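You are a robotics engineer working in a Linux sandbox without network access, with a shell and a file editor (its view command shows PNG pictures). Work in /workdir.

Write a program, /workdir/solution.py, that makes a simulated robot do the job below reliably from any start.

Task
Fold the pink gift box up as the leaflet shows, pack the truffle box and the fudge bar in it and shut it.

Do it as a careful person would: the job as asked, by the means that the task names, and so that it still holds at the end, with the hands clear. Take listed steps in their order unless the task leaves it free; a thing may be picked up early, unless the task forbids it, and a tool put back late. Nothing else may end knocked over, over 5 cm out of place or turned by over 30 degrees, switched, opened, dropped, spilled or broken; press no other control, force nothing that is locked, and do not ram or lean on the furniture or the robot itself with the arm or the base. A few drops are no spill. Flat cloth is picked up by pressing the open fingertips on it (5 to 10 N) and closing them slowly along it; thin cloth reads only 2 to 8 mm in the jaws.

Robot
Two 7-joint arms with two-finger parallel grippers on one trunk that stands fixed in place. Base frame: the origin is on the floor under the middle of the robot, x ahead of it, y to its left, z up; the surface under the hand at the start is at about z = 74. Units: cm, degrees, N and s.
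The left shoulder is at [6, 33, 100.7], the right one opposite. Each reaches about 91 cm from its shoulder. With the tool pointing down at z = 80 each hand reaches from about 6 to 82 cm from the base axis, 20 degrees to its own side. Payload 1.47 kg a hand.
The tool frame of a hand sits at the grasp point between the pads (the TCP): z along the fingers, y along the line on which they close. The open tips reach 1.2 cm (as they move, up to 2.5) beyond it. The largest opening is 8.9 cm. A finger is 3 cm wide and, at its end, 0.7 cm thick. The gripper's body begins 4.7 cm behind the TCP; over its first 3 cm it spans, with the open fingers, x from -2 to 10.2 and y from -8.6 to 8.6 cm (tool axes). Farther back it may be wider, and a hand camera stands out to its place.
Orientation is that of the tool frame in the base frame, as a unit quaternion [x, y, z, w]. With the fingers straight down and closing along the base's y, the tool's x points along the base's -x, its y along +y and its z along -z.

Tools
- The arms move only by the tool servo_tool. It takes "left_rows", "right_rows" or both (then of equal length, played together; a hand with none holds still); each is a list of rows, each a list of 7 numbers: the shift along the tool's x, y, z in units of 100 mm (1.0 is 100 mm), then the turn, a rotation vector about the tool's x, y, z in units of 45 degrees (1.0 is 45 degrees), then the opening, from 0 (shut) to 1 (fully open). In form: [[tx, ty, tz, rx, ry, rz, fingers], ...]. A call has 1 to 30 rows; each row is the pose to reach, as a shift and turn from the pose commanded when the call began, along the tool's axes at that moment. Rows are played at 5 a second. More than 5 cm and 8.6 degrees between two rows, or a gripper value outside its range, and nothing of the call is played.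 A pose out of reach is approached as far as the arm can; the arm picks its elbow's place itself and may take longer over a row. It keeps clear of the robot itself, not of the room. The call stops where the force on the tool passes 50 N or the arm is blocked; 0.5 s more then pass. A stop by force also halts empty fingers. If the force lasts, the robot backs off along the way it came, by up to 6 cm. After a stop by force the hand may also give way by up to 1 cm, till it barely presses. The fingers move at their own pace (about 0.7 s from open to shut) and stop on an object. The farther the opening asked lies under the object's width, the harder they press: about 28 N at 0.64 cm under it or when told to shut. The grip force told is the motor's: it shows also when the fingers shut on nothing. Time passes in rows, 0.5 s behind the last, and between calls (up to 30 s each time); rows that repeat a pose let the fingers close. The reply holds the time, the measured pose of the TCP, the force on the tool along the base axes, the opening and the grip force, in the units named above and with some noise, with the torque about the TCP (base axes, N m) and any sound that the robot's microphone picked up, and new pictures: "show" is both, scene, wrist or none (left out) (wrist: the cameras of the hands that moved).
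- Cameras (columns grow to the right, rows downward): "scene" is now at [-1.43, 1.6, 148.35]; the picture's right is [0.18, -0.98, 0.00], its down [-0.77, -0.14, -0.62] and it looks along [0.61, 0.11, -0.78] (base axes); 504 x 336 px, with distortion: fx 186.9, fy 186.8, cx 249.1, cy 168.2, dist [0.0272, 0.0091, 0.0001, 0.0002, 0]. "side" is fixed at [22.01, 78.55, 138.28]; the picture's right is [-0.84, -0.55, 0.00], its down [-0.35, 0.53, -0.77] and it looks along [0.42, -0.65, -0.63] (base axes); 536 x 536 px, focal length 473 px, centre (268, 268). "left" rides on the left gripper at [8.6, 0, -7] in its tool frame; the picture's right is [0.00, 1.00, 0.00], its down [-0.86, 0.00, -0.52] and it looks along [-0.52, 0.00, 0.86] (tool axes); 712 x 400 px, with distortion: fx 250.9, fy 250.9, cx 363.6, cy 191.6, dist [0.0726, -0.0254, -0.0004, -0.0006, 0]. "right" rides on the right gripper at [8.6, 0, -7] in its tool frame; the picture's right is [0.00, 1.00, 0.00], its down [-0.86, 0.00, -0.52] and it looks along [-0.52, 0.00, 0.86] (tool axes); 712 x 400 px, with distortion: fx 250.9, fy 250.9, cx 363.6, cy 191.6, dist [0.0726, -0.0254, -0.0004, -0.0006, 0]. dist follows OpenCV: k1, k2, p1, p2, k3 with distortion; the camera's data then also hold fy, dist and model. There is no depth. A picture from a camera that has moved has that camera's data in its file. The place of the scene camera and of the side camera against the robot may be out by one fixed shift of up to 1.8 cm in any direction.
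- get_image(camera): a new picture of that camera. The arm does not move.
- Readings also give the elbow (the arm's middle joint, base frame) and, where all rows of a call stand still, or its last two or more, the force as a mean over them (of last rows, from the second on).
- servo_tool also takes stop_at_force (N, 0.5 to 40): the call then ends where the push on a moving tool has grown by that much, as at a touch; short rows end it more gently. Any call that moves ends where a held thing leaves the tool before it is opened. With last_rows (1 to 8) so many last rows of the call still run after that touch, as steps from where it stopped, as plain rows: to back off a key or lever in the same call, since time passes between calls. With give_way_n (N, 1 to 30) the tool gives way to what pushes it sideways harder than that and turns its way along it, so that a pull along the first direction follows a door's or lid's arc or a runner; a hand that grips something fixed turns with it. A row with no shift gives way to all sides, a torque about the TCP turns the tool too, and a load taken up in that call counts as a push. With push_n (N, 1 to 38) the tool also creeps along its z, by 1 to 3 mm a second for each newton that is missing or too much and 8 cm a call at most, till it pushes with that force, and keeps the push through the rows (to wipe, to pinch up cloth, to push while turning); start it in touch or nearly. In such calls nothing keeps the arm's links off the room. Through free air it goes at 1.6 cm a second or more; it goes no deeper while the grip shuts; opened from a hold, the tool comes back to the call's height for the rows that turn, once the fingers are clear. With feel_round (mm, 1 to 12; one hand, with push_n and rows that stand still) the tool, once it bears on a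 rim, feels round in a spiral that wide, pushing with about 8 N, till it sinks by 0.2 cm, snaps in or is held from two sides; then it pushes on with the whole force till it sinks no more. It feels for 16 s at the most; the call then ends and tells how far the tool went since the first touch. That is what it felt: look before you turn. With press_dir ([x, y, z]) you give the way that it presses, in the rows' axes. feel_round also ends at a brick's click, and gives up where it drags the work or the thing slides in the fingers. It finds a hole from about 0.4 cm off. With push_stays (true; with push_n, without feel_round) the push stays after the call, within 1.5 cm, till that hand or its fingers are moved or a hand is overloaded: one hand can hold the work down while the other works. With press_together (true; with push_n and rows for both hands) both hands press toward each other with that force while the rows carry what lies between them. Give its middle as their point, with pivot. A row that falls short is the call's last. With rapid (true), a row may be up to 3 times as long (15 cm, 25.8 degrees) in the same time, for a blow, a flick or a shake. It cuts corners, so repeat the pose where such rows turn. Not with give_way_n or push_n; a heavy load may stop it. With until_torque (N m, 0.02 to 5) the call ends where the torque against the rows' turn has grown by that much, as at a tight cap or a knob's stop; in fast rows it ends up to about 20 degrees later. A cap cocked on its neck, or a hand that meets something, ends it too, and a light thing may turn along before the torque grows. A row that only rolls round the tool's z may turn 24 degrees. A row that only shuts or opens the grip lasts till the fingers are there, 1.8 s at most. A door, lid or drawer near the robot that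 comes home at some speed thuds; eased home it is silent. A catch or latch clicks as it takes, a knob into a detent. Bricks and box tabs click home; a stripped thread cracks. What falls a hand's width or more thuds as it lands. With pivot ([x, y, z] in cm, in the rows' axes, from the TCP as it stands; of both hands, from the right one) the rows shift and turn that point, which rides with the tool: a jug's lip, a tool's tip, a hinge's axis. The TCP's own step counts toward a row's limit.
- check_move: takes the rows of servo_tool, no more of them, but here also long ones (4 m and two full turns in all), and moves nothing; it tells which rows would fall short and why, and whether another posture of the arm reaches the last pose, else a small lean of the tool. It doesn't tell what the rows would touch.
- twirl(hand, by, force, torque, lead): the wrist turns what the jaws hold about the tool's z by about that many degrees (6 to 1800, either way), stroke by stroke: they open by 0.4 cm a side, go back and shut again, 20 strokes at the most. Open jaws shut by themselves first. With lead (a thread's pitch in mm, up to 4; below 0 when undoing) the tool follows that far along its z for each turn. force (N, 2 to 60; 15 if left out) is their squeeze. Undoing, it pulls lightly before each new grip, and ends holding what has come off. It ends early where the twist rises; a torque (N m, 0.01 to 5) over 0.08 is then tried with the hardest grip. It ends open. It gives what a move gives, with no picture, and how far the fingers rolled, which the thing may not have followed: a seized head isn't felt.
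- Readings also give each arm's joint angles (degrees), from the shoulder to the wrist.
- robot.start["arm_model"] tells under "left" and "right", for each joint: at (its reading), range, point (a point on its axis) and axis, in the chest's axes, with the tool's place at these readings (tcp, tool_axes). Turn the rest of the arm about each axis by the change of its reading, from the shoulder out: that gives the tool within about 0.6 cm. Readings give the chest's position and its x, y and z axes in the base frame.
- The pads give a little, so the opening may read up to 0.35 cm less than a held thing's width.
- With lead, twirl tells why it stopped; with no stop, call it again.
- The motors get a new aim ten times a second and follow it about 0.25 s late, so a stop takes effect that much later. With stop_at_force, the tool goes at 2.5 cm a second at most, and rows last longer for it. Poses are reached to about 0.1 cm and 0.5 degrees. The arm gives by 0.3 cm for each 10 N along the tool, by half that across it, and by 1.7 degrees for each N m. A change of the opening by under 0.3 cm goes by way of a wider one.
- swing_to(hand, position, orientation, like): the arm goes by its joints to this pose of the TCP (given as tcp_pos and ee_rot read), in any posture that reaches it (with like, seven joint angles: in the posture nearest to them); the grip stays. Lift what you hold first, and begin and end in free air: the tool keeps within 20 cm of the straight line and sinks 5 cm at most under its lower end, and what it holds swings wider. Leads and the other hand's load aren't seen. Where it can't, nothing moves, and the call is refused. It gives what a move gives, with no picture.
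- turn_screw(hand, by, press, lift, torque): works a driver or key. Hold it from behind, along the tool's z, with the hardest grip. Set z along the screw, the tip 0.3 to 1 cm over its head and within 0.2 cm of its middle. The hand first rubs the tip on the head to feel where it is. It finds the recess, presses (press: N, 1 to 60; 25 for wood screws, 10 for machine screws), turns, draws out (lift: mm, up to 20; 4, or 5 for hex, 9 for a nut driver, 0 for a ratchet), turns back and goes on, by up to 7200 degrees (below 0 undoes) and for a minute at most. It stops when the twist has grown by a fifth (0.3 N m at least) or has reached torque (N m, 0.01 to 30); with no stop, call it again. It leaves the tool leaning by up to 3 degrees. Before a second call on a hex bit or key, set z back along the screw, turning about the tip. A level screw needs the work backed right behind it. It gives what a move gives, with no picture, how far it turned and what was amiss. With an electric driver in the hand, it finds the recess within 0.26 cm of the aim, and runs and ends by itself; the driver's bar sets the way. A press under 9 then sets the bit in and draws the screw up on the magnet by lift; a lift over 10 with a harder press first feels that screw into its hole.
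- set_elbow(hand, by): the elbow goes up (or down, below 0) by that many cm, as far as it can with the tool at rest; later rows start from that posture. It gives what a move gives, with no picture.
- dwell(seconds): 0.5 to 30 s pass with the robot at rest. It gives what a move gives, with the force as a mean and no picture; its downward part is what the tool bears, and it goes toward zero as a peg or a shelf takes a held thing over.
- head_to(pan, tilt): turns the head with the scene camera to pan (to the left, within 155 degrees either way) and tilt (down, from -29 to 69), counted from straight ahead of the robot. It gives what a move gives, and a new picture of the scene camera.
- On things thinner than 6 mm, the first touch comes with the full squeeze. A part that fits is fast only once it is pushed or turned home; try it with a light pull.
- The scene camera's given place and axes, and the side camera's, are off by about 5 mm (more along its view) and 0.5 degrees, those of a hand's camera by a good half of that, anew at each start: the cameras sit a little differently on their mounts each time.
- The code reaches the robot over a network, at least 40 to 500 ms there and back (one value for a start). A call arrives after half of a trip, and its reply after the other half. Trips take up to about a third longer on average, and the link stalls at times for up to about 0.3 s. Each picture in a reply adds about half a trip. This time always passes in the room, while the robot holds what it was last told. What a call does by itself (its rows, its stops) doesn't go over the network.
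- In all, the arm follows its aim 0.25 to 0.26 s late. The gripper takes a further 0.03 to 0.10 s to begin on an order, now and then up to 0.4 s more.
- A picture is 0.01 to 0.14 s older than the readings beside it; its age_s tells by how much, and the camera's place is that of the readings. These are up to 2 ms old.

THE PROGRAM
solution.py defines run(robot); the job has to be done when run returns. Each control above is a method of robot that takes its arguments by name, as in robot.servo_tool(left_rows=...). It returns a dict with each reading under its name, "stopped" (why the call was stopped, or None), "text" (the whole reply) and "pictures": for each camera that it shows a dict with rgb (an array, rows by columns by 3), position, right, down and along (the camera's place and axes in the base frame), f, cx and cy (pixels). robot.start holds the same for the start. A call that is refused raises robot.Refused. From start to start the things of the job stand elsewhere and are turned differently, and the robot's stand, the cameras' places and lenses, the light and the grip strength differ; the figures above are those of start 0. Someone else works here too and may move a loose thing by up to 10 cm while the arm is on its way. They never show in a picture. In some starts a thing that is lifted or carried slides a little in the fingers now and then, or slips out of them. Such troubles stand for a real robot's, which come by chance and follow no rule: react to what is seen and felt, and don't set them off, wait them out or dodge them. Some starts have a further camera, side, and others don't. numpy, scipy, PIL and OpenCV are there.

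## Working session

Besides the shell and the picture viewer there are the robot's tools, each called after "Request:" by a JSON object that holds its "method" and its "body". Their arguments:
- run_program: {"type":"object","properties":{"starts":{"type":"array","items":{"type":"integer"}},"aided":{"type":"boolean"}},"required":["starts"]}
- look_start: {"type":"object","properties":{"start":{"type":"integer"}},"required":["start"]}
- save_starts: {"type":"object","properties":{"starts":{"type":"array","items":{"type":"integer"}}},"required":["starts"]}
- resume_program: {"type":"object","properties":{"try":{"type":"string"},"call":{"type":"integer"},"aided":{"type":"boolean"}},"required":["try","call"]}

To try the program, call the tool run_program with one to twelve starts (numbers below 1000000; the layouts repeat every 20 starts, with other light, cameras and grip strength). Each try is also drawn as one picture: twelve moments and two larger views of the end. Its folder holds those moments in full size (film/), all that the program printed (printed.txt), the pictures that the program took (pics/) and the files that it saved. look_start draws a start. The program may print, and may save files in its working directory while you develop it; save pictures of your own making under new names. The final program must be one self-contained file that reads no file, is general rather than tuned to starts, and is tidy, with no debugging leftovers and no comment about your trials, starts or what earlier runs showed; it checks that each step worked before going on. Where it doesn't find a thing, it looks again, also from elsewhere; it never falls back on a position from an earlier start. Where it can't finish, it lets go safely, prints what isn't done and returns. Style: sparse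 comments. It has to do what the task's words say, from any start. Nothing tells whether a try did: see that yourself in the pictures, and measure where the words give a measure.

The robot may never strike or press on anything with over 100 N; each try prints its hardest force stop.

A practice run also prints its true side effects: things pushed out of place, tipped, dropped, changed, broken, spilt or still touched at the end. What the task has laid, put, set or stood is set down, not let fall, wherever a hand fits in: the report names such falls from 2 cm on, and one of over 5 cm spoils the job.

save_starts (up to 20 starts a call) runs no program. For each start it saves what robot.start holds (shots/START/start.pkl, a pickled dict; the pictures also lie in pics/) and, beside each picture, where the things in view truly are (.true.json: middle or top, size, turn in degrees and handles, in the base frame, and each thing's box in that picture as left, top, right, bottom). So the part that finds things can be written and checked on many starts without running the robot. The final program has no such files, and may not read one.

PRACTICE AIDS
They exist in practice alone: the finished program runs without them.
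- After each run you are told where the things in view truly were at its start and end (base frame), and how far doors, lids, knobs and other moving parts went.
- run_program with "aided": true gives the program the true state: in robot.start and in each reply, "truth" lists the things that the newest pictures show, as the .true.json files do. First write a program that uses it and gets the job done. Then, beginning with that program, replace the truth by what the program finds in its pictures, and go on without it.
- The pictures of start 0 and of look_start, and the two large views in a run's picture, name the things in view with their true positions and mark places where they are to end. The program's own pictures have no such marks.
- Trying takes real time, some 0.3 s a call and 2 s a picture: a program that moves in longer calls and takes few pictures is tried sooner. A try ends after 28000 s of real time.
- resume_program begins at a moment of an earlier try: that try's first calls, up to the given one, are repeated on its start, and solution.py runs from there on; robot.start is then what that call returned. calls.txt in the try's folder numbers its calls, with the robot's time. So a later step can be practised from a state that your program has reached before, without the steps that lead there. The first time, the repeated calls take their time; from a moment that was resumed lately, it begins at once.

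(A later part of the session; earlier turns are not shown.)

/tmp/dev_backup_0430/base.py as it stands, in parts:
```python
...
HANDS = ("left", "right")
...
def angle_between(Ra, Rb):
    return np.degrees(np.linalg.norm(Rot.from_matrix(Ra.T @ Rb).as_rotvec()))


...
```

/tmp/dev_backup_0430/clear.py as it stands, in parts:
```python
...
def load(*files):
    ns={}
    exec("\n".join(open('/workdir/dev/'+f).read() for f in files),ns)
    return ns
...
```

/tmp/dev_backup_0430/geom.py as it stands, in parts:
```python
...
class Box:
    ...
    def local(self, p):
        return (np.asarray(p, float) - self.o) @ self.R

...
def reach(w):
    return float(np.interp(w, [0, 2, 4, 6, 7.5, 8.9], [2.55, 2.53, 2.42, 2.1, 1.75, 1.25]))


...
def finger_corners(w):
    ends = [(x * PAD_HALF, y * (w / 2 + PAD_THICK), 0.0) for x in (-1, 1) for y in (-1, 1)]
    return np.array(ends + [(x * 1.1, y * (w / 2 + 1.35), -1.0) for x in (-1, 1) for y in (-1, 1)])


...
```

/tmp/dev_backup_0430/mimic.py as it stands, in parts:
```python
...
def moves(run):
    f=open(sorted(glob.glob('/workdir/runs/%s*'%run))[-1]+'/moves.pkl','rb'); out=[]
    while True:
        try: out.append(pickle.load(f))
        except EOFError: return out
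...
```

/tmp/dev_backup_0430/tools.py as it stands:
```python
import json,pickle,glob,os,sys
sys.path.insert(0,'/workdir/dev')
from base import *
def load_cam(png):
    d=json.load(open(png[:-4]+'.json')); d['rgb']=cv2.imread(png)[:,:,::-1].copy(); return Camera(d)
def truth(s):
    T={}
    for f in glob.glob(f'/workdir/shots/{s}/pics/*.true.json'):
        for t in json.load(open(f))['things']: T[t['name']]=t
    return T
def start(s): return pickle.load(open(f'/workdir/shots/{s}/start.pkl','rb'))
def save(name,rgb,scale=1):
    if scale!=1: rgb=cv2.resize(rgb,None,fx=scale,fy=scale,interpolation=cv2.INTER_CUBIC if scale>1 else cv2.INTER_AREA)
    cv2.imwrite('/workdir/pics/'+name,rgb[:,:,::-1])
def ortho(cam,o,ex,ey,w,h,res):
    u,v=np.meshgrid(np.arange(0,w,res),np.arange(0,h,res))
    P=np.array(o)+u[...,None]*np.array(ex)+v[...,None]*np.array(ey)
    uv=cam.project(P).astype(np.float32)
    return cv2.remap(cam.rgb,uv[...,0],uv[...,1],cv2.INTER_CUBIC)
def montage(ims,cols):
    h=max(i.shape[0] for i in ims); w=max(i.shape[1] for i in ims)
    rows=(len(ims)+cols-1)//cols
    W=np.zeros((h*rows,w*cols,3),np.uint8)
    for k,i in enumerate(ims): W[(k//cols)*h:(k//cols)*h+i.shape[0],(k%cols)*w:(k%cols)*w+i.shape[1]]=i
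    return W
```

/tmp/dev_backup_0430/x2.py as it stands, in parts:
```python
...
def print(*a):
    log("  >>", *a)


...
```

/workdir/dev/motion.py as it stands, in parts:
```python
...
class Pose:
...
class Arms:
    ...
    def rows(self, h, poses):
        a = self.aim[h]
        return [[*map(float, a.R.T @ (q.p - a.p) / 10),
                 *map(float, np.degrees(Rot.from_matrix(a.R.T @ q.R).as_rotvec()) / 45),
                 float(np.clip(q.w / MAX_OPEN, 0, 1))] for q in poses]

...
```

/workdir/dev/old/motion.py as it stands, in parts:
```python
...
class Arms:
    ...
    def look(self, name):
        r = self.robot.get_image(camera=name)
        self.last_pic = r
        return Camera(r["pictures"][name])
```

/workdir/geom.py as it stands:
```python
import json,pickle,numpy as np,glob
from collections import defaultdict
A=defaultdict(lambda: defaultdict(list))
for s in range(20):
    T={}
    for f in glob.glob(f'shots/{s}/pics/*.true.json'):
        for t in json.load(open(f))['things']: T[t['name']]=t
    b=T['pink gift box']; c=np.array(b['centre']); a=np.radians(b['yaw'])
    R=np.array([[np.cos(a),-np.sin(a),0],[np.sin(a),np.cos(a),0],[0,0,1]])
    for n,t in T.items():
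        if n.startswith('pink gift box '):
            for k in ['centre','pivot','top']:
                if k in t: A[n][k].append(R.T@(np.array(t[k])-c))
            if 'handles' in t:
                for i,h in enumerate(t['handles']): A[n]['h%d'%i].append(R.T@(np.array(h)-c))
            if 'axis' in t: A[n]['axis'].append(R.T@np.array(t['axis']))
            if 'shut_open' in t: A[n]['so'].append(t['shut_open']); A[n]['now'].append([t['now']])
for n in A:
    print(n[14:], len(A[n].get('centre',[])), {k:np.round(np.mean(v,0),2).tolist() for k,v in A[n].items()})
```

```bash
cd /workdir/dev; cat > t13.py <<'EOF'
from mimic import *
ns=load('base.py','kin.py','motion.py','geom.py'); globals().update(ns)
np.set_printoptions(precision=2,suppress=True,linewidth=200)
def show(run,calls):
    d=glob.glob('/workdir/runs/'+run)[0]; M=moves(run); S=pickle.load(open(d+'/sees.pkl','rb')); aim={}
    for n,name,k,r in M:
        for h in HANDS:
            m=Pose(r[h+'_tcp_pos'],Rot.from_quat(r[h+'_ee_rot']).as_matrix(),r[h+'_gripper_width']); rows=k.get(h+'_rows')
            if h not in aim or rows and r['stopped']: aim[h]=m
            elif name=='swing_to' and k['hand']==h: aim[h]=Pose(k['position'],Rot.from_quat(k['orientation']).as_matrix(),0)
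            elif rows: a=aim[h]; x=rows[-1]; aim[h]=Pose(a.p+a.R@np.array(x[:3])*10,a.R@Rot.from_rotvec(np.radians(45)*np.array(x[3:6])).as_matrix(),0)
            if n in calls and (rows or k.get('hand')==h):
                t=[s for s in S if s['call']<=n][-1]['true']; b=Box(*t[0],t[1])
                c=b.local(m.p+(finger_corners(m.w)[:4]+[0,0,reach(m.w)])@m.R.T)
                print(run,n,name[:2],h[0],'off',(m.p-aim[h].p)@b.R,'%.1f'%angle_between(m.R,aim[h].R),'tips v',c[:,1],'z',c[:,2]) 
if __name__=='__main__': show(sys.argv[1],eval(sys.argv[2]))
EOF
python3 t13.py 049_start9 "[38,39,40,48,65,66,67,75,112]"; python3 t13.py 049_start3 "[47,48,49,76,77,104,105,184,202]"; python3 - <<'EOF'
from tools import *
save('a.png',montage([cv2.putText(cv2.resize(start(s)['pictures']['scene']['rgb'],None,fx=.7,fy=.7),str(s),(5,22),0,.8,(255,0,0),2) for s in range(20)],5))
EOF
```

```text
049_start9 38 se r off [ 0.02  0.08 -0.09] 0.4 tips v [-16.99 -16.56 -14.   -13.57] z [11.28 11.13 11.18 11.03]
049_start9 48 se r off [-0.01  0.13  0.12] 0.2 tips v [-17.28 -16.87 -14.29 -13.88] z [1.49 1.32 1.4  1.24]
049_start9 65 se r off [-0.06 -0.07  0.01] 0.3 tips v [-17.15 -16.78 -14.16 -13.79] z [11.37 11.2  11.28 11.11]
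049_start9 75 se r off [-0.18  0.06 -0.06] 0.3 tips v [-17.37 -17.   -14.38 -14.  ] z [1.31 1.13 1.23 1.05]
049_start9 112 se l off [ 0.02 -0.05  0.13] 0.3 tips v [35.95 35.56 32.96 32.57] z [0.84 0.72 0.75 0.62]
049_start3 47 se r off [0.03 0.13 0.07] 0.1 tips v [-17.22 -16.8  -14.23 -13.81] z [1.44 1.27 1.36 1.19]
049_start3 48 se r off [ 0.22 -0.2   0.22] 0.3 tips v [-10.65 -10.69  -8.19  -8.23] z [3.15 3.16 4.87 4.88]
049_start3 49 se r off [ 0.17  0.01 -0.08] 0.2 tips v [-15.38 -15.4  -12.92 -12.94] z [2.8  2.79 4.51 4.51]
049_start3 76 se l off [0.41 0.18 0.79] 0.9 tips v [36.24 35.87 33.25 32.88] z [2.14 1.91 2.09 1.85]
049_start3 77 se l off [0.2  0.12 0.73] 0.8 tips v [18.23 18.26 15.77 15.8 ] z [20.27 20.21 21.98 21.93]
049_start3 104 se l off [0.31 0.15 0.8 ] 1.0 tips v [36.13 35.76 33.14 32.77] z [1.5  1.35 1.43 1.29]
049_start3 105 se l off [ 0.18 -0.01  0.87] 0.8 tips v [17.95 17.97 15.49 15.51] z [19.69 19.72 21.4  21.44]
049_start3 184 se l off [-0.05  0.   -0.05] 0.1 tips v [ 3.26 -4.06  3.51 -3.82] z [1.34 1.14 1.27 1.06]
049_start3 202 se r off [-0.07  0.03  0.01] 0.2 tips v [-3.56  3.84 -3.76  3.65] z [1.43 1.2  1.35 1.12]
```

View /workdir/pics/a.png

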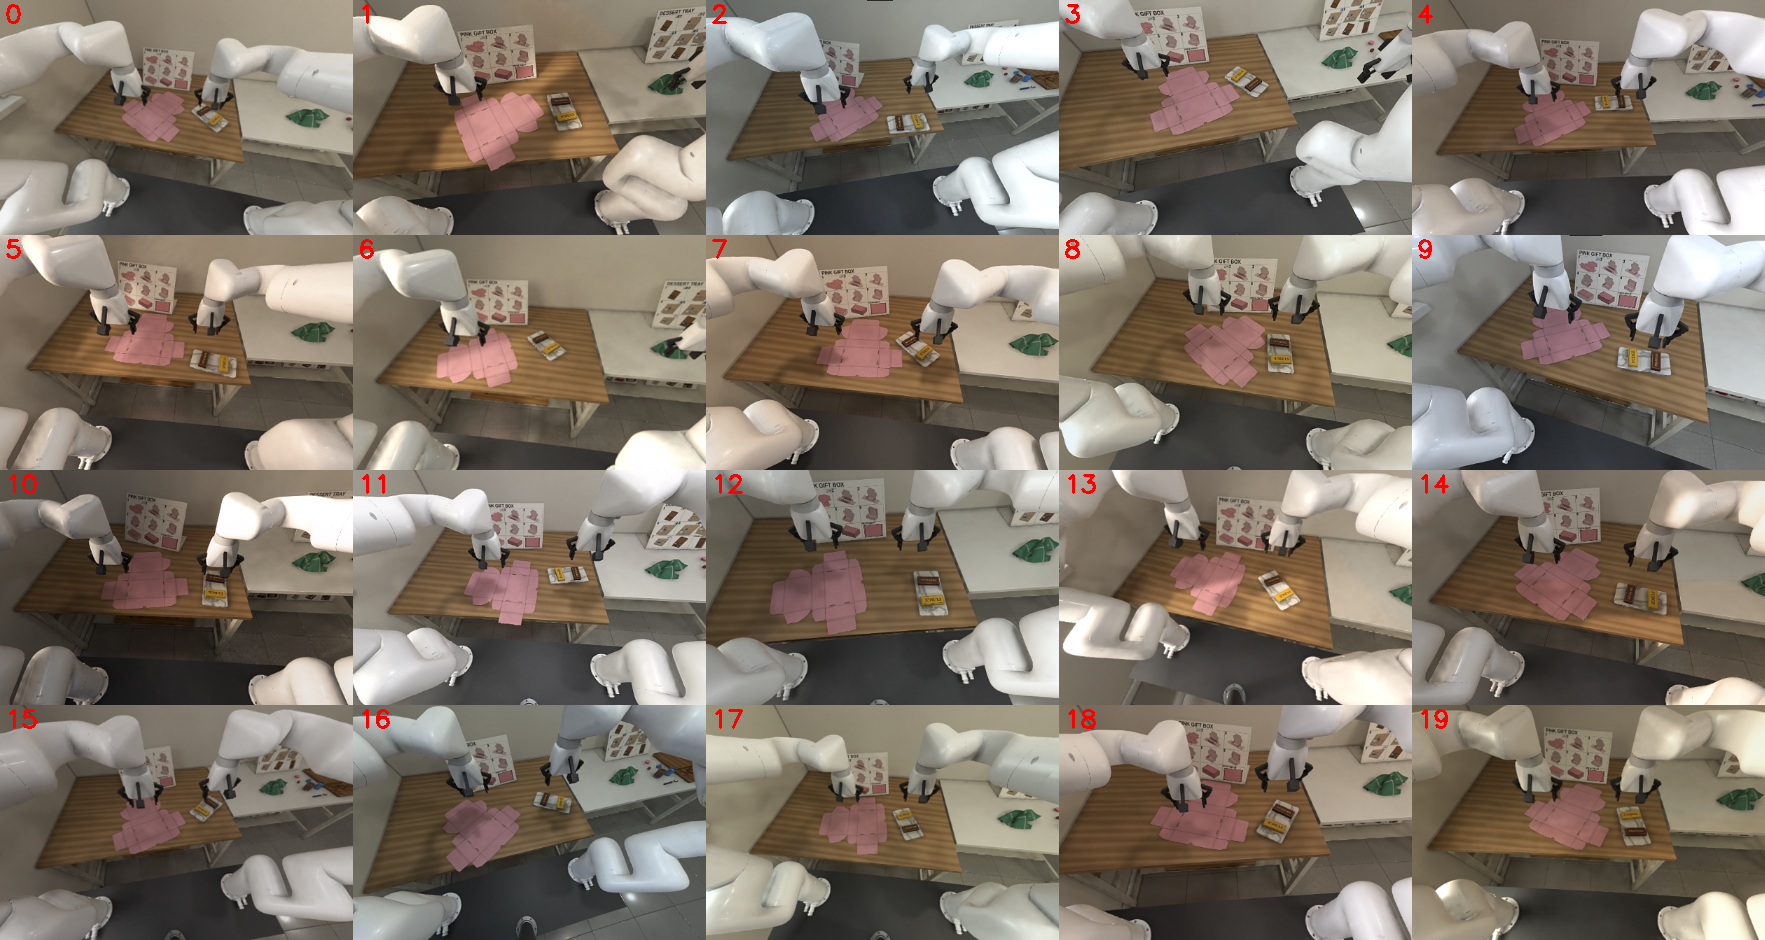

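```bash
cd /workdir/dev; wc -l base.py kin.py motion.py geom.py eyes.py table.py work.py walls.py sides.py pack.py lid.py main.py; cat base.py motion.py
```

```text
   63 base.py
   84 kin.py
  128 motion.py
  147 geom.py
  227 eyes.py
   89 table.py
  158 work.py
  198 walls.py
  273 sides.py
  169 pack.py
  150 lid.py
   59 main.py
 1745 total
import re
from contextlib import contextmanager, suppress
from functools import partial
from itertools import product
import numpy as np
import cv2
from scipy.spatial.transform import Rotation as Rot

HANDS = ("left", "right")
MAX_OPEN = 8.9
UP = np.array([0.0, 0.0, 1.0])


def unit(v):
    v = np.asarray(v, float)
    return v / np.linalg.norm(v)


def rot(axis, deg):
    return cv2.Rodrigues(unit(axis) * np.radians(deg))[0]


def frame(z, x=None, y=None):
    z = unit(z)
    if x is not None:
        x = unit(np.asarray(x, float) - z * np.dot(x, z))
        return np.column_stack([x, np.cross(z, x), z])
    y = unit(np.asarray(y, float) - z * np.dot(y, z))
    return np.column_stack([np.cross(y, z), y, z])


def angle_between(Ra, Rb):
    return np.degrees(np.linalg.norm(Rot.from_matrix(Ra.T @ Rb).as_rotvec()))


class Camera:
    def __init__(self, pic):
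        self.rgb = pic.get("rgb")
        self.pos = np.array(pic["position"], float)
        self.R = np.column_stack([pic["right"], pic["down"], pic["along"]]).astype(float)
        self.K = np.array([[pic["f"], 0, pic["cx"]], [0, pic.get("fy", pic["f"]), pic["cy"]], [0, 0, 1.0]])
        self.dist = np.array(pic.get("dist", np.zeros(5)), float)

    def project(self, pts):
        q = (np.asarray(pts, float) - self.pos) @ self.R
        depth = q[..., 2]
        x, y = q[..., 0] / np.maximum(depth, 1e-3), q[..., 1] / np.maximum(depth, 1e-3)
        r2 = np.minimum(x * x + y * y, 3.2)
        k1, k2, p1, p2, k3 = self.dist
        g = 1 + r2 * (k1 + r2 * (k2 + r2 * k3))
        xd = x * g + 2 * p1 * x * y + p2 * (r2 + 2 * x * x)
        yd = y * g + p1 * (r2 + 2 * y * y) + 2 * p2 * x * y
        uv = np.stack([self.K[0, 0] * xd + self.K[0, 2], self.K[1, 1] * yd + self.K[1, 2]], -1)
        return np.where(depth[..., None] > 1.0, uv, -1e4)

    def rays(self, uv):
        uv = np.asarray(uv, float).reshape(-1, 1, 2)
        n = cv2.undistortPoints(uv, self.K, self.dist).reshape(-1, 2)
        return np.column_stack([n, np.ones(len(n))]) @ self.R.T

    def on_plane(self, uv, z):
        d = self.rays(uv)
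        return self.pos + d * ((z - self.pos[2]) / d[:, 2])[:, None]


class Stop(Exception):
    pass


class Pose:
    def __init__(self, p, R, w):
        self.p, self.R, self.w = np.array(p, float), np.array(R, float), float(w)

    def but(self, p=None, R=None, w=None):
        return Pose(self.p if p is None else p, self.R if R is None else R, self.w if w is None else w)

    def moved(self, d):
        return self.but(p=self.p + np.asarray(d, float))

    def back(self, cm):
        return self.moved(-cm * self.R[:, 2])

    def towards(self, other, s):
        turn = Rot.from_matrix(self.R.T @ other.R).as_rotvec()
        return Pose(self.p + s * (other.p - self.p), self.R @ Rot.from_rotvec(s * turn).as_matrix(),
                    self.w + s * (other.w - self.w))


class Arms:
    def __init__(self, robot):
        self.robot, self.last, self.clicks = robot, robot.start, 0
        self.chain = {h: Chain(robot.start, h) for h in HANDS}
        self.aim = {h: self.pose(h) for h in HANDS}

    def pose(self, h):
        r = self.last
        return Pose(r[h + "_tcp_pos"], Rot.from_quat(r[h + "_ee_rot"]).as_matrix(), r[h + "_gripper_width"])

    def width(self, h):
        return self.last[h + "_gripper_width"]

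    def force(self, h):
        return np.array(self.last.get(h + "_mean force", self.last[h + "_wrist_force"]), float)

    def joints(self, h):
        return np.array(self.last[h + "_joint angles"], float)

    def resync(self, h):
        self.aim[h] = self.pose(h).but(w=self.aim[h].w)

    def rows(self, h, poses):
        a = self.aim[h]
        return [[*map(float, a.R.T @ (q.p - a.p) / 10),
                 *map(float, np.degrees(Rot.from_matrix(a.R.T @ q.R).as_rotvec()) / 45),
                 float(np.clip(q.w / MAX_OPEN, 0, 1))] for q in poses]

    def densify(self, paths, cm, deg):
        n = max(len(v) for v in paths.values())
        paths = {h: list(v) + [v[-1]] * (n - len(v)) for h, v in paths.items()}
        out = {h: [] for h in paths}
        prev = {h: self.aim[h] for h in paths}
        for i in range(n):
            parts = max(max(np.linalg.norm(v[i].p - prev[h].p) / cm, angle_between(prev[h].R, v[i].R) / deg)
                        for h, v in paths.items())
            parts = max(1, int(np.ceil(parts - 1e-6)))
            for h, v in paths.items():
                out[h] += [prev[h].towards(v[i], (k + 1) / parts) for k in range(parts)]
                prev[h] = v[i]
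        return out

    def play(self, paths, **options):
        self.last = self.robot.servo_tool(**{h + "_rows": self.rows(h, v) for h, v in paths.items()}, **options)
        self.aim.update({h: v[-1] for h, v in paths.items()})
        self.clicks += str(self.last.get("heard", "")).count("click")

    def go(self, paths, cm=4.5, deg=8.0, carrying=False, **options):
        """Follow the paths; False where the move was stopped or fell short."""
        dense = self.densify({h: [v] if isinstance(v, Pose) else v for h, v in paths.items()}, cm, deg)
        while len(next(iter(dense.values()))):
            n = min(30, len(next(iter(dense.values()))))
            while n > 1 and any(angle_between(self.aim[h].R, q.R) > 150 for h, v in dense.items() for q in v[:n]):
                n -= 1
            self.play({h: v[:n] for h, v in dense.items()}, **options)
            stopped = self.last["stopped"] or ""
            short = [h for h in dense if h + " hand out of reach" in self.last["text"]
                     and np.linalg.norm(self.pose(h).p - self.aim[h].p) + angle_between(self.pose(h).R, self.aim[h].R) / 4 > 1.2]
            for h in dense if stopped else short:
                self.resync(h)
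            row = re.search(r"row (\d+)", stopped)
            if "held thing left" in stopped and row and not carrying:
                n = int(row.group(1))
                dense = self.densify({h: v[n:] or v[-1:] for h, v in dense.items()}, cm, deg)
            elif stopped or short:
                return False
            else:
                dense = {h: v[n:] for h, v in dense.items()}
        return True

    def must(self, paths, **options):
        if not self.go(paths, **options):
            raise Stop(f"the {' or '.join(paths)} hand was held up")

    def swing(self, h, pose, like=None):
        goal = dict(hand=h, position=pose.p.tolist(), orientation=Rot.from_matrix(pose.R).as_quat().tolist())
        for wish in (dict(like=np.degrees(self.chain[h].posture(pose)[0] if like is None else like).tolist()), {}):
            with suppress(self.robot.Refused):
                self.last = self.robot.swing_to(**goal, **wish)
                self.aim[h] = pose.but(w=self.aim[h].w)
                if self.last["stopped"]:
                    self.resync(h)
                break
        self.must({h: [pose] * 2})

    def prepare(self, h, path, after=()):
        """In free air, turn the elbow to where the path can be followed smoothly."""
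        counts = [len(self.densify({h: part}, 4.8, 8.4)[h]) for part in (path[:1], path)]
        rate = partial(self.chain[h].roughness, poses=self.densify({h: [*path, *after]}, 4.8, 8.4)[h], work=range(*counts))
        now = rate(np.radians(self.joints(h)))
        if now > 25:
            cost, q = min(((rate(q) + 3 * far, q) for far, q in self.chain[h].swivels(self.aim[h])), key=lambda c: c[0])
            if cost < 0.6 * now:
                self.swing(h, self.aim[h], q)

    def travel(self, h, pose):
        """Through free air: straight where the arm's posture stays much the same, else by its joints."""
        if not self.awkward(h, pose) and self.go({h: [pose] * 2}, cm=4.8, deg=8.4) and not self.awkward(h, pose, 35):
            return
        self.swing(h, pose)

    def awkward(self, h, pose, most=110):
        return np.abs(np.degrees(self.chain[h].posture(pose)[0]) - self.joints(h)).max() > most
```

```bash
cd /workdir/dev; cat geom.py walls.py
```

```text
# The blank in its own frame: u along the box, v toward the lid, z up from the table.
CARD = 0.3
HALF_U, HALF_V, WALL = 10.83, 6.65, 6.3
EAR_U, ROLL_U, SIDE_END, TAB_END = 10.49, 17.13, 23.9, 24.1
LID_V, LID_U, TUCK_V, TUCK_END = 12.96, 9.68, 25.88, 31.5
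SIGN = {"left": -1, "right": 1}
SWEET = np.array([10.5, 4.4, 1.8])


def make_panels():
    """name: (parent, a point on its crease, the way it points when flat, outline)"""
    def rect(u0, u1, v0, v1):
        return [(u0, v0), (u1, v0), (u1, v1), (u0, v1)]

    def both(half):
        return half + [(-u, v) for u, v in half[::-1]]

    panels = {
        "base": (None, None, None, rect(-HALF_U, HALF_U, -HALF_V, HALF_V)),
        "front": ("base", (0, -HALF_V), (0, -1), both([(EAR_U, -HALF_V), (EAR_U, -LID_V), (1, -LID_V), (0.7, -12.25), (0.05, -11.96)])),
        "back": ("base", (0, HALF_V), (0, 1), rect(-EAR_U, EAR_U, HALF_V, LID_V)),
        "lid": ("back", (0, LID_V), (0, 1), rect(-LID_U, LID_U, LID_V, TUCK_V)),
        "tuck": ("lid", (0, TUCK_V), (0, 1), both([(9.2, TUCK_V), (9.2, 29.3), (8.9, 30.4), (8.1, 31.2), (7, TUCK_END)])),
    }
    ear = [(EAR_U, 6.85), (16.8, 6.85), (16.8, 11.1), (14.2, 12.5), (EAR_U, 12.7)]
    wing = [(LID_U, 13.05), (11, 13.4), (12.5, 14.8), (14, 17), (15, 18.7), (15, 23.2), (LID_U, 25.1)]
    for side, s in SIGN.items():
        parts = {"outer": ("base", HALF_U, 0, rect(HALF_U, ROLL_U, -6.75, 6.75)),
                 "top": (side + " outer", ROLL_U, 0, rect(ROLL_U, 17.8, -6.35, 6.35)),
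                 "inner": (side + " top", 17.8, 0, [(17.8, -6.35), (SIDE_END, -6.1), (SIDE_END, 6.1), (17.8, 6.35)]),
                 "front ear": ("front", EAR_U, -HALF_V, [(u, -v) for u, v in ear]),
                 "back ear": ("back", EAR_U, HALF_V, ear),
                 "wing": ("lid", LID_U, LID_V, wing)}
        for name, (parent, u0, v0, outline) in parts.items():
            panels[side + " " + name] = (parent, (s * u0, v0), (s, 0), [(s * u, v) for u, v in outline])
    return panels


PANELS = make_panels()


def flat(uv, z=CARD / 2):
    uv = np.asarray(uv, float)
    return np.concatenate([uv, np.full(uv.shape[:-1] + (1,), z)], -1)


class Crease:
    def __init__(self, o, out, inward):
        self.o, self.out, self.inward = o, out, inward
        self.axis = np.cross(out, inward)

    def along(self, deg):
        return self.out * np.cos(np.radians(deg)) + self.inward * np.sin(np.radians(deg))

    def at(self, deg, r):
        return self.o + r * self.along(deg)


class Box:
    def __init__(self, x, y, z, yaw, angles=None):
        self.o, self.yaw, self.R = np.array([x, y, z], float), float(yaw), rot(UP, yaw)
        self.angles = dict(angles or {})

    def __getitem__(self, name):
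        return self.angles.get(name, 0.0)

    def at(self, p):
        return self.o + np.asarray(p, float) @ self.R.T

    def local(self, p):
        return (np.asarray(p, float) - self.o) @ self.R

    def folded(self, **angles):
        return Box(*self.o, self.yaw, {**self.angles, **angles})

    def placing(self, name):
        """Rotation and shift that take the flat panel to where it is, in the box's frame."""
        parent, point, out, _ = PANELS[name]
        if parent is None:
            return np.eye(3), np.zeros(3)
        R, t = self.placing(parent)
        turn = rot(np.cross(flat(out, 0), UP), self[name])
        return R @ turn, t + R @ (flat(point) - turn @ flat(point))

    def crease(self, name, through=None):
        parent, point, out, _ = PANELS[name]
        R, t = self.placing(parent)
        return Crease(R @ flat(point if through is None else through) + t, R @ flat(out, 0), R @ UP)

    def pose(self, local):
        return Pose(self.at(local.p), self.R @ local.R, local.w)


PAD_HALF, PAD_THICK = 1.5, 0.7


def reach(w):
    return float(np.interp(w, [0, 2, 4, 6, 7.5, 8.9], [2.55, 2.53, 2.42, 2.1, 1.75, 1.25]))


def leaning(toward, deg, roll=0.0):
    """Tool pointing down with the hand leaning toward a side, the camera on its upper side."""
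    t = unit([toward[0], toward[1], 0])
    return rot(np.cross(UP, t), deg) @ frame(-UP, x=-t) @ rot(UP, roll)


def finger_at(point, R, w=0.0, x=0.0, y=0.0, up=0.0):
    """Pose that puts a point of the fingers, counted from the middle of their ends, at a place."""
    return Pose(np.asarray(point, float) - R @ [x, y, reach(w) - up], R, w)


def finger_corners(w):
    ends = [(x * PAD_HALF, y * (w / 2 + PAD_THICK), 0.0) for x in (-1, 1) for y in (-1, 1)]
    return np.array(ends + [(x * 1.1, y * (w / 2 + 1.35), -1.0) for x in (-1, 1) for y in (-1, 1)])


def hand_shapes(pose):
    """Corners of the pads, of the links behind them and of the gripper's body."""
    w, wide, shapes = pose.w / 2, np.interp(pose.w, [0, 4.5, 8.9], [5.2, 7.3, 8.7]), [list(product((-3.6, 3.6), (-5.4, 5.4), (-4.7, -16)))]
    for s in (-1, 1):
        shapes.append(list(product((-1.6, 1.6), (s * w, s * (w + 1.4)), (reach(pose.w), -2))))
        shapes.append([(x, s * y, z) for x in (-1.6, 1.6) for y, z in ((w, -1.5), (w + 1.8, -1.5), (wide, -4), (wide, -7), (0, -5))])
    return [pose.p + np.array(shape) @ pose.R.T for shape in shapes]


def touching(point, normal, R, w=0.0):
    """Pose in which the fingers touch a plane at a point, pressing along its normal."""
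    corners = finger_corners(w) @ R.T
    lead = corners @ normal
    weight = np.exp((lead - lead.max()) / 0.25)
    contact = weight @ corners / weight.sum()
    return finger_at(np.asarray(point, float) - contact - normal * (lead.max() - contact @ normal), R, w)


def pushing(crease, deg, r, R, w=0.0):
    normal = crease.along(deg + 90)
    return touching(crease.at(deg, r) - normal * CARD / 2, normal, R, w)


def wrapped(deg):
    return (deg + 180) % 360 - 180


def steps(a, b, most=8.0):
    return np.linspace(a, b, int(np.ceil(abs(b - a) / most)) + 1)


SCOOP_OPEN = 4.5
BLANK = Box(0, 0, 0, 0)
RIM = flat(np.concatenate([np.linspace(a, b, 5) for *_, shape in PANELS.values() for a, b in zip(shape, np.roll(shape, 1, 0))]))
DRAG_PAIRS = [((-14, 0), (14, 0)), ((-13.5, 9.6), (13.5, -9.6)), ((-13.5, -9.6), (13.5, 9.6)), ((0, 28.5), (0, -9.5)),
              ((-12.3, 20.5), (13.5, -9.6)), ((12.3, 20.5), (-13.5, -9.6))]


def standing(u, v, R):
    """Closed fingers with their lowest edge on the flat card at (u, v)."""
    return finger_at([u, v, CARD], R, x=-PAD_HALF)


def ramp(crease, deg, length, pitch, depth, over=0.0, roll=0.0, yaw=0.0, finger=0, gap=SCOOP_OPEN):
    """The fingers' narrow side against a flap's free edge, reaching past it by depth."""
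    R = leaning(crease.out, 0)
    y = R[:, 1]
    R = rot(np.cross(UP, crease.out), pitch) @ rot(np.cross(crease.out, y), yaw) @ rot(np.cross(y, UP), roll) @ R
    side = finger * (gap / 2 + PAD_THICK)
    edge = crease.at(deg, length - over) - crease.along(deg + 90) * CARD / 2
    return finger_at(edge + side * y, R, gap, x=PAD_HALF, y=side, up=depth)


def scoop(crease, length, top, lift=1.1, over=0.5, gap=SCOOP_OPEN):
    """One finger lifts the edge by friction, the other gets below it and takes it up like a ramp."""
    def deg(height):
        return np.degrees(np.arcsin(height / length))

    clear = 0.12
    roll = np.degrees(np.arcsin((lift - clear) / (gap + 2 * PAD_THICK)))
    path = [ramp(crease, 0, length, -1.5, -clear, o, -1.5, 4, 1, gap) for o in (-1.0, -0.3, 0, over / 2, over)]
    path += [ramp(crease, deg(s * (lift - clear)), length, -1.5, -clear, over, s * (roll + 1.5) - 1.5, 4, 1, gap) for s in (0.35, 0.7, 1)]
    path += [ramp(crease, deg(lift - clear), length, 0, -clear, over, roll, 0, 1, gap)]
    path += [ramp(crease, deg(lift), length, 0, lift - clear, over, roll, -4, -1, gap)]
    for s in (0.2, 0.4, 0.6, 0.8, 1):
        path.append(ramp(crease, deg(lift + 2.2 * s), length, 35 * s, lift - clear, over * (1 - 0.4 * s), roll * (1 - s), -4, -1, gap))
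    for a in steps(deg(lift + 2.2), 55, min(6.0, 100 / length))[1:]:
        s = (a - deg(lift + 2.2)) / (55 - deg(lift + 2.2))
        path.append(ramp(crease, a, length, 35, lift - clear + 0.6 * s, 0.6 * over * (1 - s), 0, -4 * (1 - s), -1, gap))
    R = leaning(crease.out, 35)
    for a in steps(55, top, min(8.0, 140 / length))[1:]:
        path.append(finger_at(crease.at(a, length - lift - 0.5) - crease.along(a + 90) * CARD / 2, R, gap, x=PAD_HALF))
    return path


def wall_scoop(name):
    crease = BLANK.crease(name)
    length, *how = (WALL, 75) if name == "front" else (TUCK_END - HALF_V, 72, 1.5, 0.4)
    path = scoop(crease, length, *how)
    return path, [ramp(crease, a, length, 35, depth) for a, depth in ((55, 1.5), (42, 1.5), (32, 1.0), (32, -1.5))]


def front_path():
    """The front wall pushed far over, since it springs half way back."""
    crease = BLANK.crease("front")
    path = [ramp(crease, a, WALL, 35, depth) for a, depth in ((30, -1), (30, 1), (40, 1.3), (50, 1.3))]
    for a in steps(60, 171):
        point = crease.at(a, np.interp(a, [60, 100, 180], [5.0, 5.6, 4.4])) - crease.along(a + 90) * CARD / 2
        path.append(finger_at(point, leaning([0, -1], np.interp(a, [60, 110], [35, 3])), SCOOP_OPEN, x=PAD_HALF))
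    return path, path[:5:-2] + [path[6].moved([0, -4, 3])]


def back_path(now):
    crease, angles = BLANK.crease("back", (-4, HALF_V)), steps(now - 6, 140, 5)
    path = [pushing(crease, a, np.interp(a, [70, 125], [16.5, 10]), leaning([0, 1], np.interp(a, [45, 110], [65, 30])), SCOOP_OPEN)
            for a in angles]
    back = [q for q, a in zip(path, angles) if a > 62][::-2]
    return [path[0].moved(11 * crease.along(angles[0]))] + path, back + [back[-1].moved([0, 6, 0])]


BASE_HOLD = standing(0, 0.5, leaning([0, -1], 25))
FLAP_HOLD = standing(-21, 1, leaning([-0.3, -1], 35))


def back_stage():
    poses = [("right", BASE_HOLD), ("right", FLAP_HOLD), ("left", wall_scoop("back")[0][0]), ("left", back_path(24)[0][0])]
    return Stage((51, 14, 0), (0, -10, -20), BLANK.folded(front=80), poses, [(-21, 1)])


def front_stage(job):
    later = job.table.best_place(back_stage(), job.box)[0]
    poses = [("right", wall_scoop("front")[0][0]), ("right", front_path()[0][-1]), ("left", standing(-4.5, 4, leaning([0, 1], 45)))]
    return Stage((*later.o[:2], later.yaw), (0, -10, -20, -30), BLANK, poses, [(-12, -13), (-12, 13)])


def drag_lean(chain, hand, tips):
    """The hand leans to its own side, and toward the robot where its fingertips are far off."""
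    far = np.linalg.norm((tips - chain.shoulder)[:, :2], axis=1).max()
    return leaning([-min(np.interp(far, [50, 64, 75], [0, 0.6, 2]), np.interp(tips[:, 0].min(), [32, 45, 55], [0, 0.6, 2])), -0.8 * SIGN[hand]], 28)


def plan_drag(job, goal):
    """The pair of panels and the way that bring the flat blank nearest to its goal in one stroke."""
    box, table, best = job.box, job.table, (np.inf, None, None)
    need = wrapped(goal.yaw - box.yaw)
    need += np.clip(0.6 * need, -15, 15)
    for pair in DRAG_PAIRS + [p[::-1] for p in DRAG_PAIRS]:
        d = box.R @ flat(np.subtract(*pair), 0)
        line = np.degrees(np.arctan2(d[1], d[0]))
        if not 35 <= line <= 145:
            continue
        for share, dx, dy, bulge in product((1, 0.6), (0, -4, 3), (0, 6, 12), (0, 6, 12)):
            turn = share * np.clip(need, 33 - line, 147 - line)
            end, way = goal.at(MIDDLE) + [dx, dy, 0], []
            for k in np.linspace(0, 1, 13):
                centre = box.at(MIDDLE) * (1 - k) + end * k + np.array([dx / 2, bulge, 0]) * np.sin(np.pi * k)
                way.append(Box(*(centre - rot(UP, box.yaw + k * turn) @ MIDDLE), box.yaw + k * turn))
            room = table.room(np.array([b.at(RIM) for b in way]))
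            cost = abs(need - turn) / 4 + np.hypot(dx, dy) / (1 + abs(need) / 60) + 0.1 * bulge + 10 * max(0, min(2.5, room[0]) - room.min())
            for hand, point in zip(HANDS, pair):
                chain, tips = job.arms.chain[hand], np.array([b.at(flat(point)) for b in way])
                cost += 30 * max(0, table.edge + 3 - tips[:, 0].min()) + 2 * chain.strain(tips + 10 * UP, drag_lean(chain, hand, tips)[:, 2]).max()
            best = min(best, (cost, pair, way), key=lambda c: c[0])
    return best[1:]


def drag(job, pair, way):
    arms = job.arms
    lean = {h: drag_lean(arms.chain[h], h, np.array([b.at(flat(p)) for b in way])) for h, p in zip(HANDS, pair)}

    def poses(box, z=0.0):
        return {h: finger_at(box.at(flat(p, CARD + z)), lean[h], x=-PAD_HALF) for h, p in zip(HANDS, pair)}

    above = poses(way[0], 8)
    if not arms.go(above, cm=4.8, deg=8.4) or any(arms.awkward(h, above[h], 60) for h in HANDS):
        for h in sorted(HANDS, key=lambda h: SIGN[h] * (above[h].p - arms.aim[h].p)[1]):
            arms.swing(h, above[h])
    arms.must({h: [poses(way[0], z)[h] for z in (1.5, 0.5, 0, 0)] for h in HANDS})
    job.press(HANDS, 7.0)
    sunk = {h: arms.aim[h].p - q.p for h, q in poses(way[0]).items()}
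    arms.go({h: [poses(b)[h].moved(sunk[h]) for b in way + way[-1:] * 2] for h in HANDS}, cm=1.5)
    job.box = way[8]
    arms.must({h: [arms.aim[h].moved(z * UP - sunk[h]) for z in (0, 0.5, 6)] for h in HANDS})
    arms.go({h: [arms.aim[h].back(9)] * 2 for h in HANDS})
    job.see(cameras=["left", "scene"], reach=(12, 45))


def place_blank(job):
    stage = front_stage(job)
    for _ in range(9):
        goal, worse = job.table.best_place(stage, job.box)
        pair, way = plan_drag(job, goal) if worse > 1.5 else (None, None)
        if pair is None:
            break
        drag(job, pair, way)
    if worse > 8:
        raise Stop("the blank could not be slid to where the hands can work on it")


def lift_flap(job, hand, name, holding):
    path, back = wall_scoop(name)
    job.approach(lambda box: {OTHER[hand]: holding, hand: path[0]})
    with job.holding_down(OTHER[hand], holding):
        job.see()
        job.move(hand, [path[0].moved(UP)])
        job.move(hand, path + path[-1:] * 3)
        job.move(hand, back, cm=2)


def raise_front(job):
    path, back = front_path()
    if job.box["front"] < 22:
        place_blank(job)
        job.park_both()
        job.prepare("right", sum(wall_scoop("front"), []) + path + back)
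        lift_flap(job, "right", "front", standing(0, 0.5, leaning(job.box.R[1], 40)))
    else:
        job.approach(lambda box: {"left": standing(-4.5, 4, leaning(box.R[1], 45)), "right": path[0]})
    with job.holding_down("left", standing(-4.5, 4, leaning(job.box.R[1], 45))):
        job.see({"front": 33})
        if job.box["front"] < 22:
            raise Stop("the front wall stayed flat")
        job.move("right", path + path[-1:] * 3)
        job.move("right", back)
    job.park_both()
    job.see({"front": 82, "left front ear": -32, "right front ear": -32})


def raise_back(job):
    bring(job, back_stage())
    if job.box["back"] < 15:
        job.prepare("right", [BASE_HOLD, BASE_HOLD.moved([0, -2, 10]), FLAP_HOLD.back(6).moved(5 * UP), FLAP_HOLD])
        lift_flap(job, "left", "back", BASE_HOLD)
        job.move("right", job.here("right").moved([0, -2, 10]))
        job.hover("right", FLAP_HOLD)
    else:
        job.approach(lambda box: {"right": FLAP_HOLD, "left": back_path(box["back"])[0][0]})
    with job.holding_down("right", FLAP_HOLD, 16):
        job.see({"back": 24})
        if job.box["back"] < 15:
            raise Stop("the back wall stayed flat")
        path, back = back_path(job.box["back"])
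        job.move("left", path + path[-1:] * 3)
        job.move("left", back)
    job.park_both()
    job.box = job.box.folded(lid=0)
    job.see({"back": 66})
```

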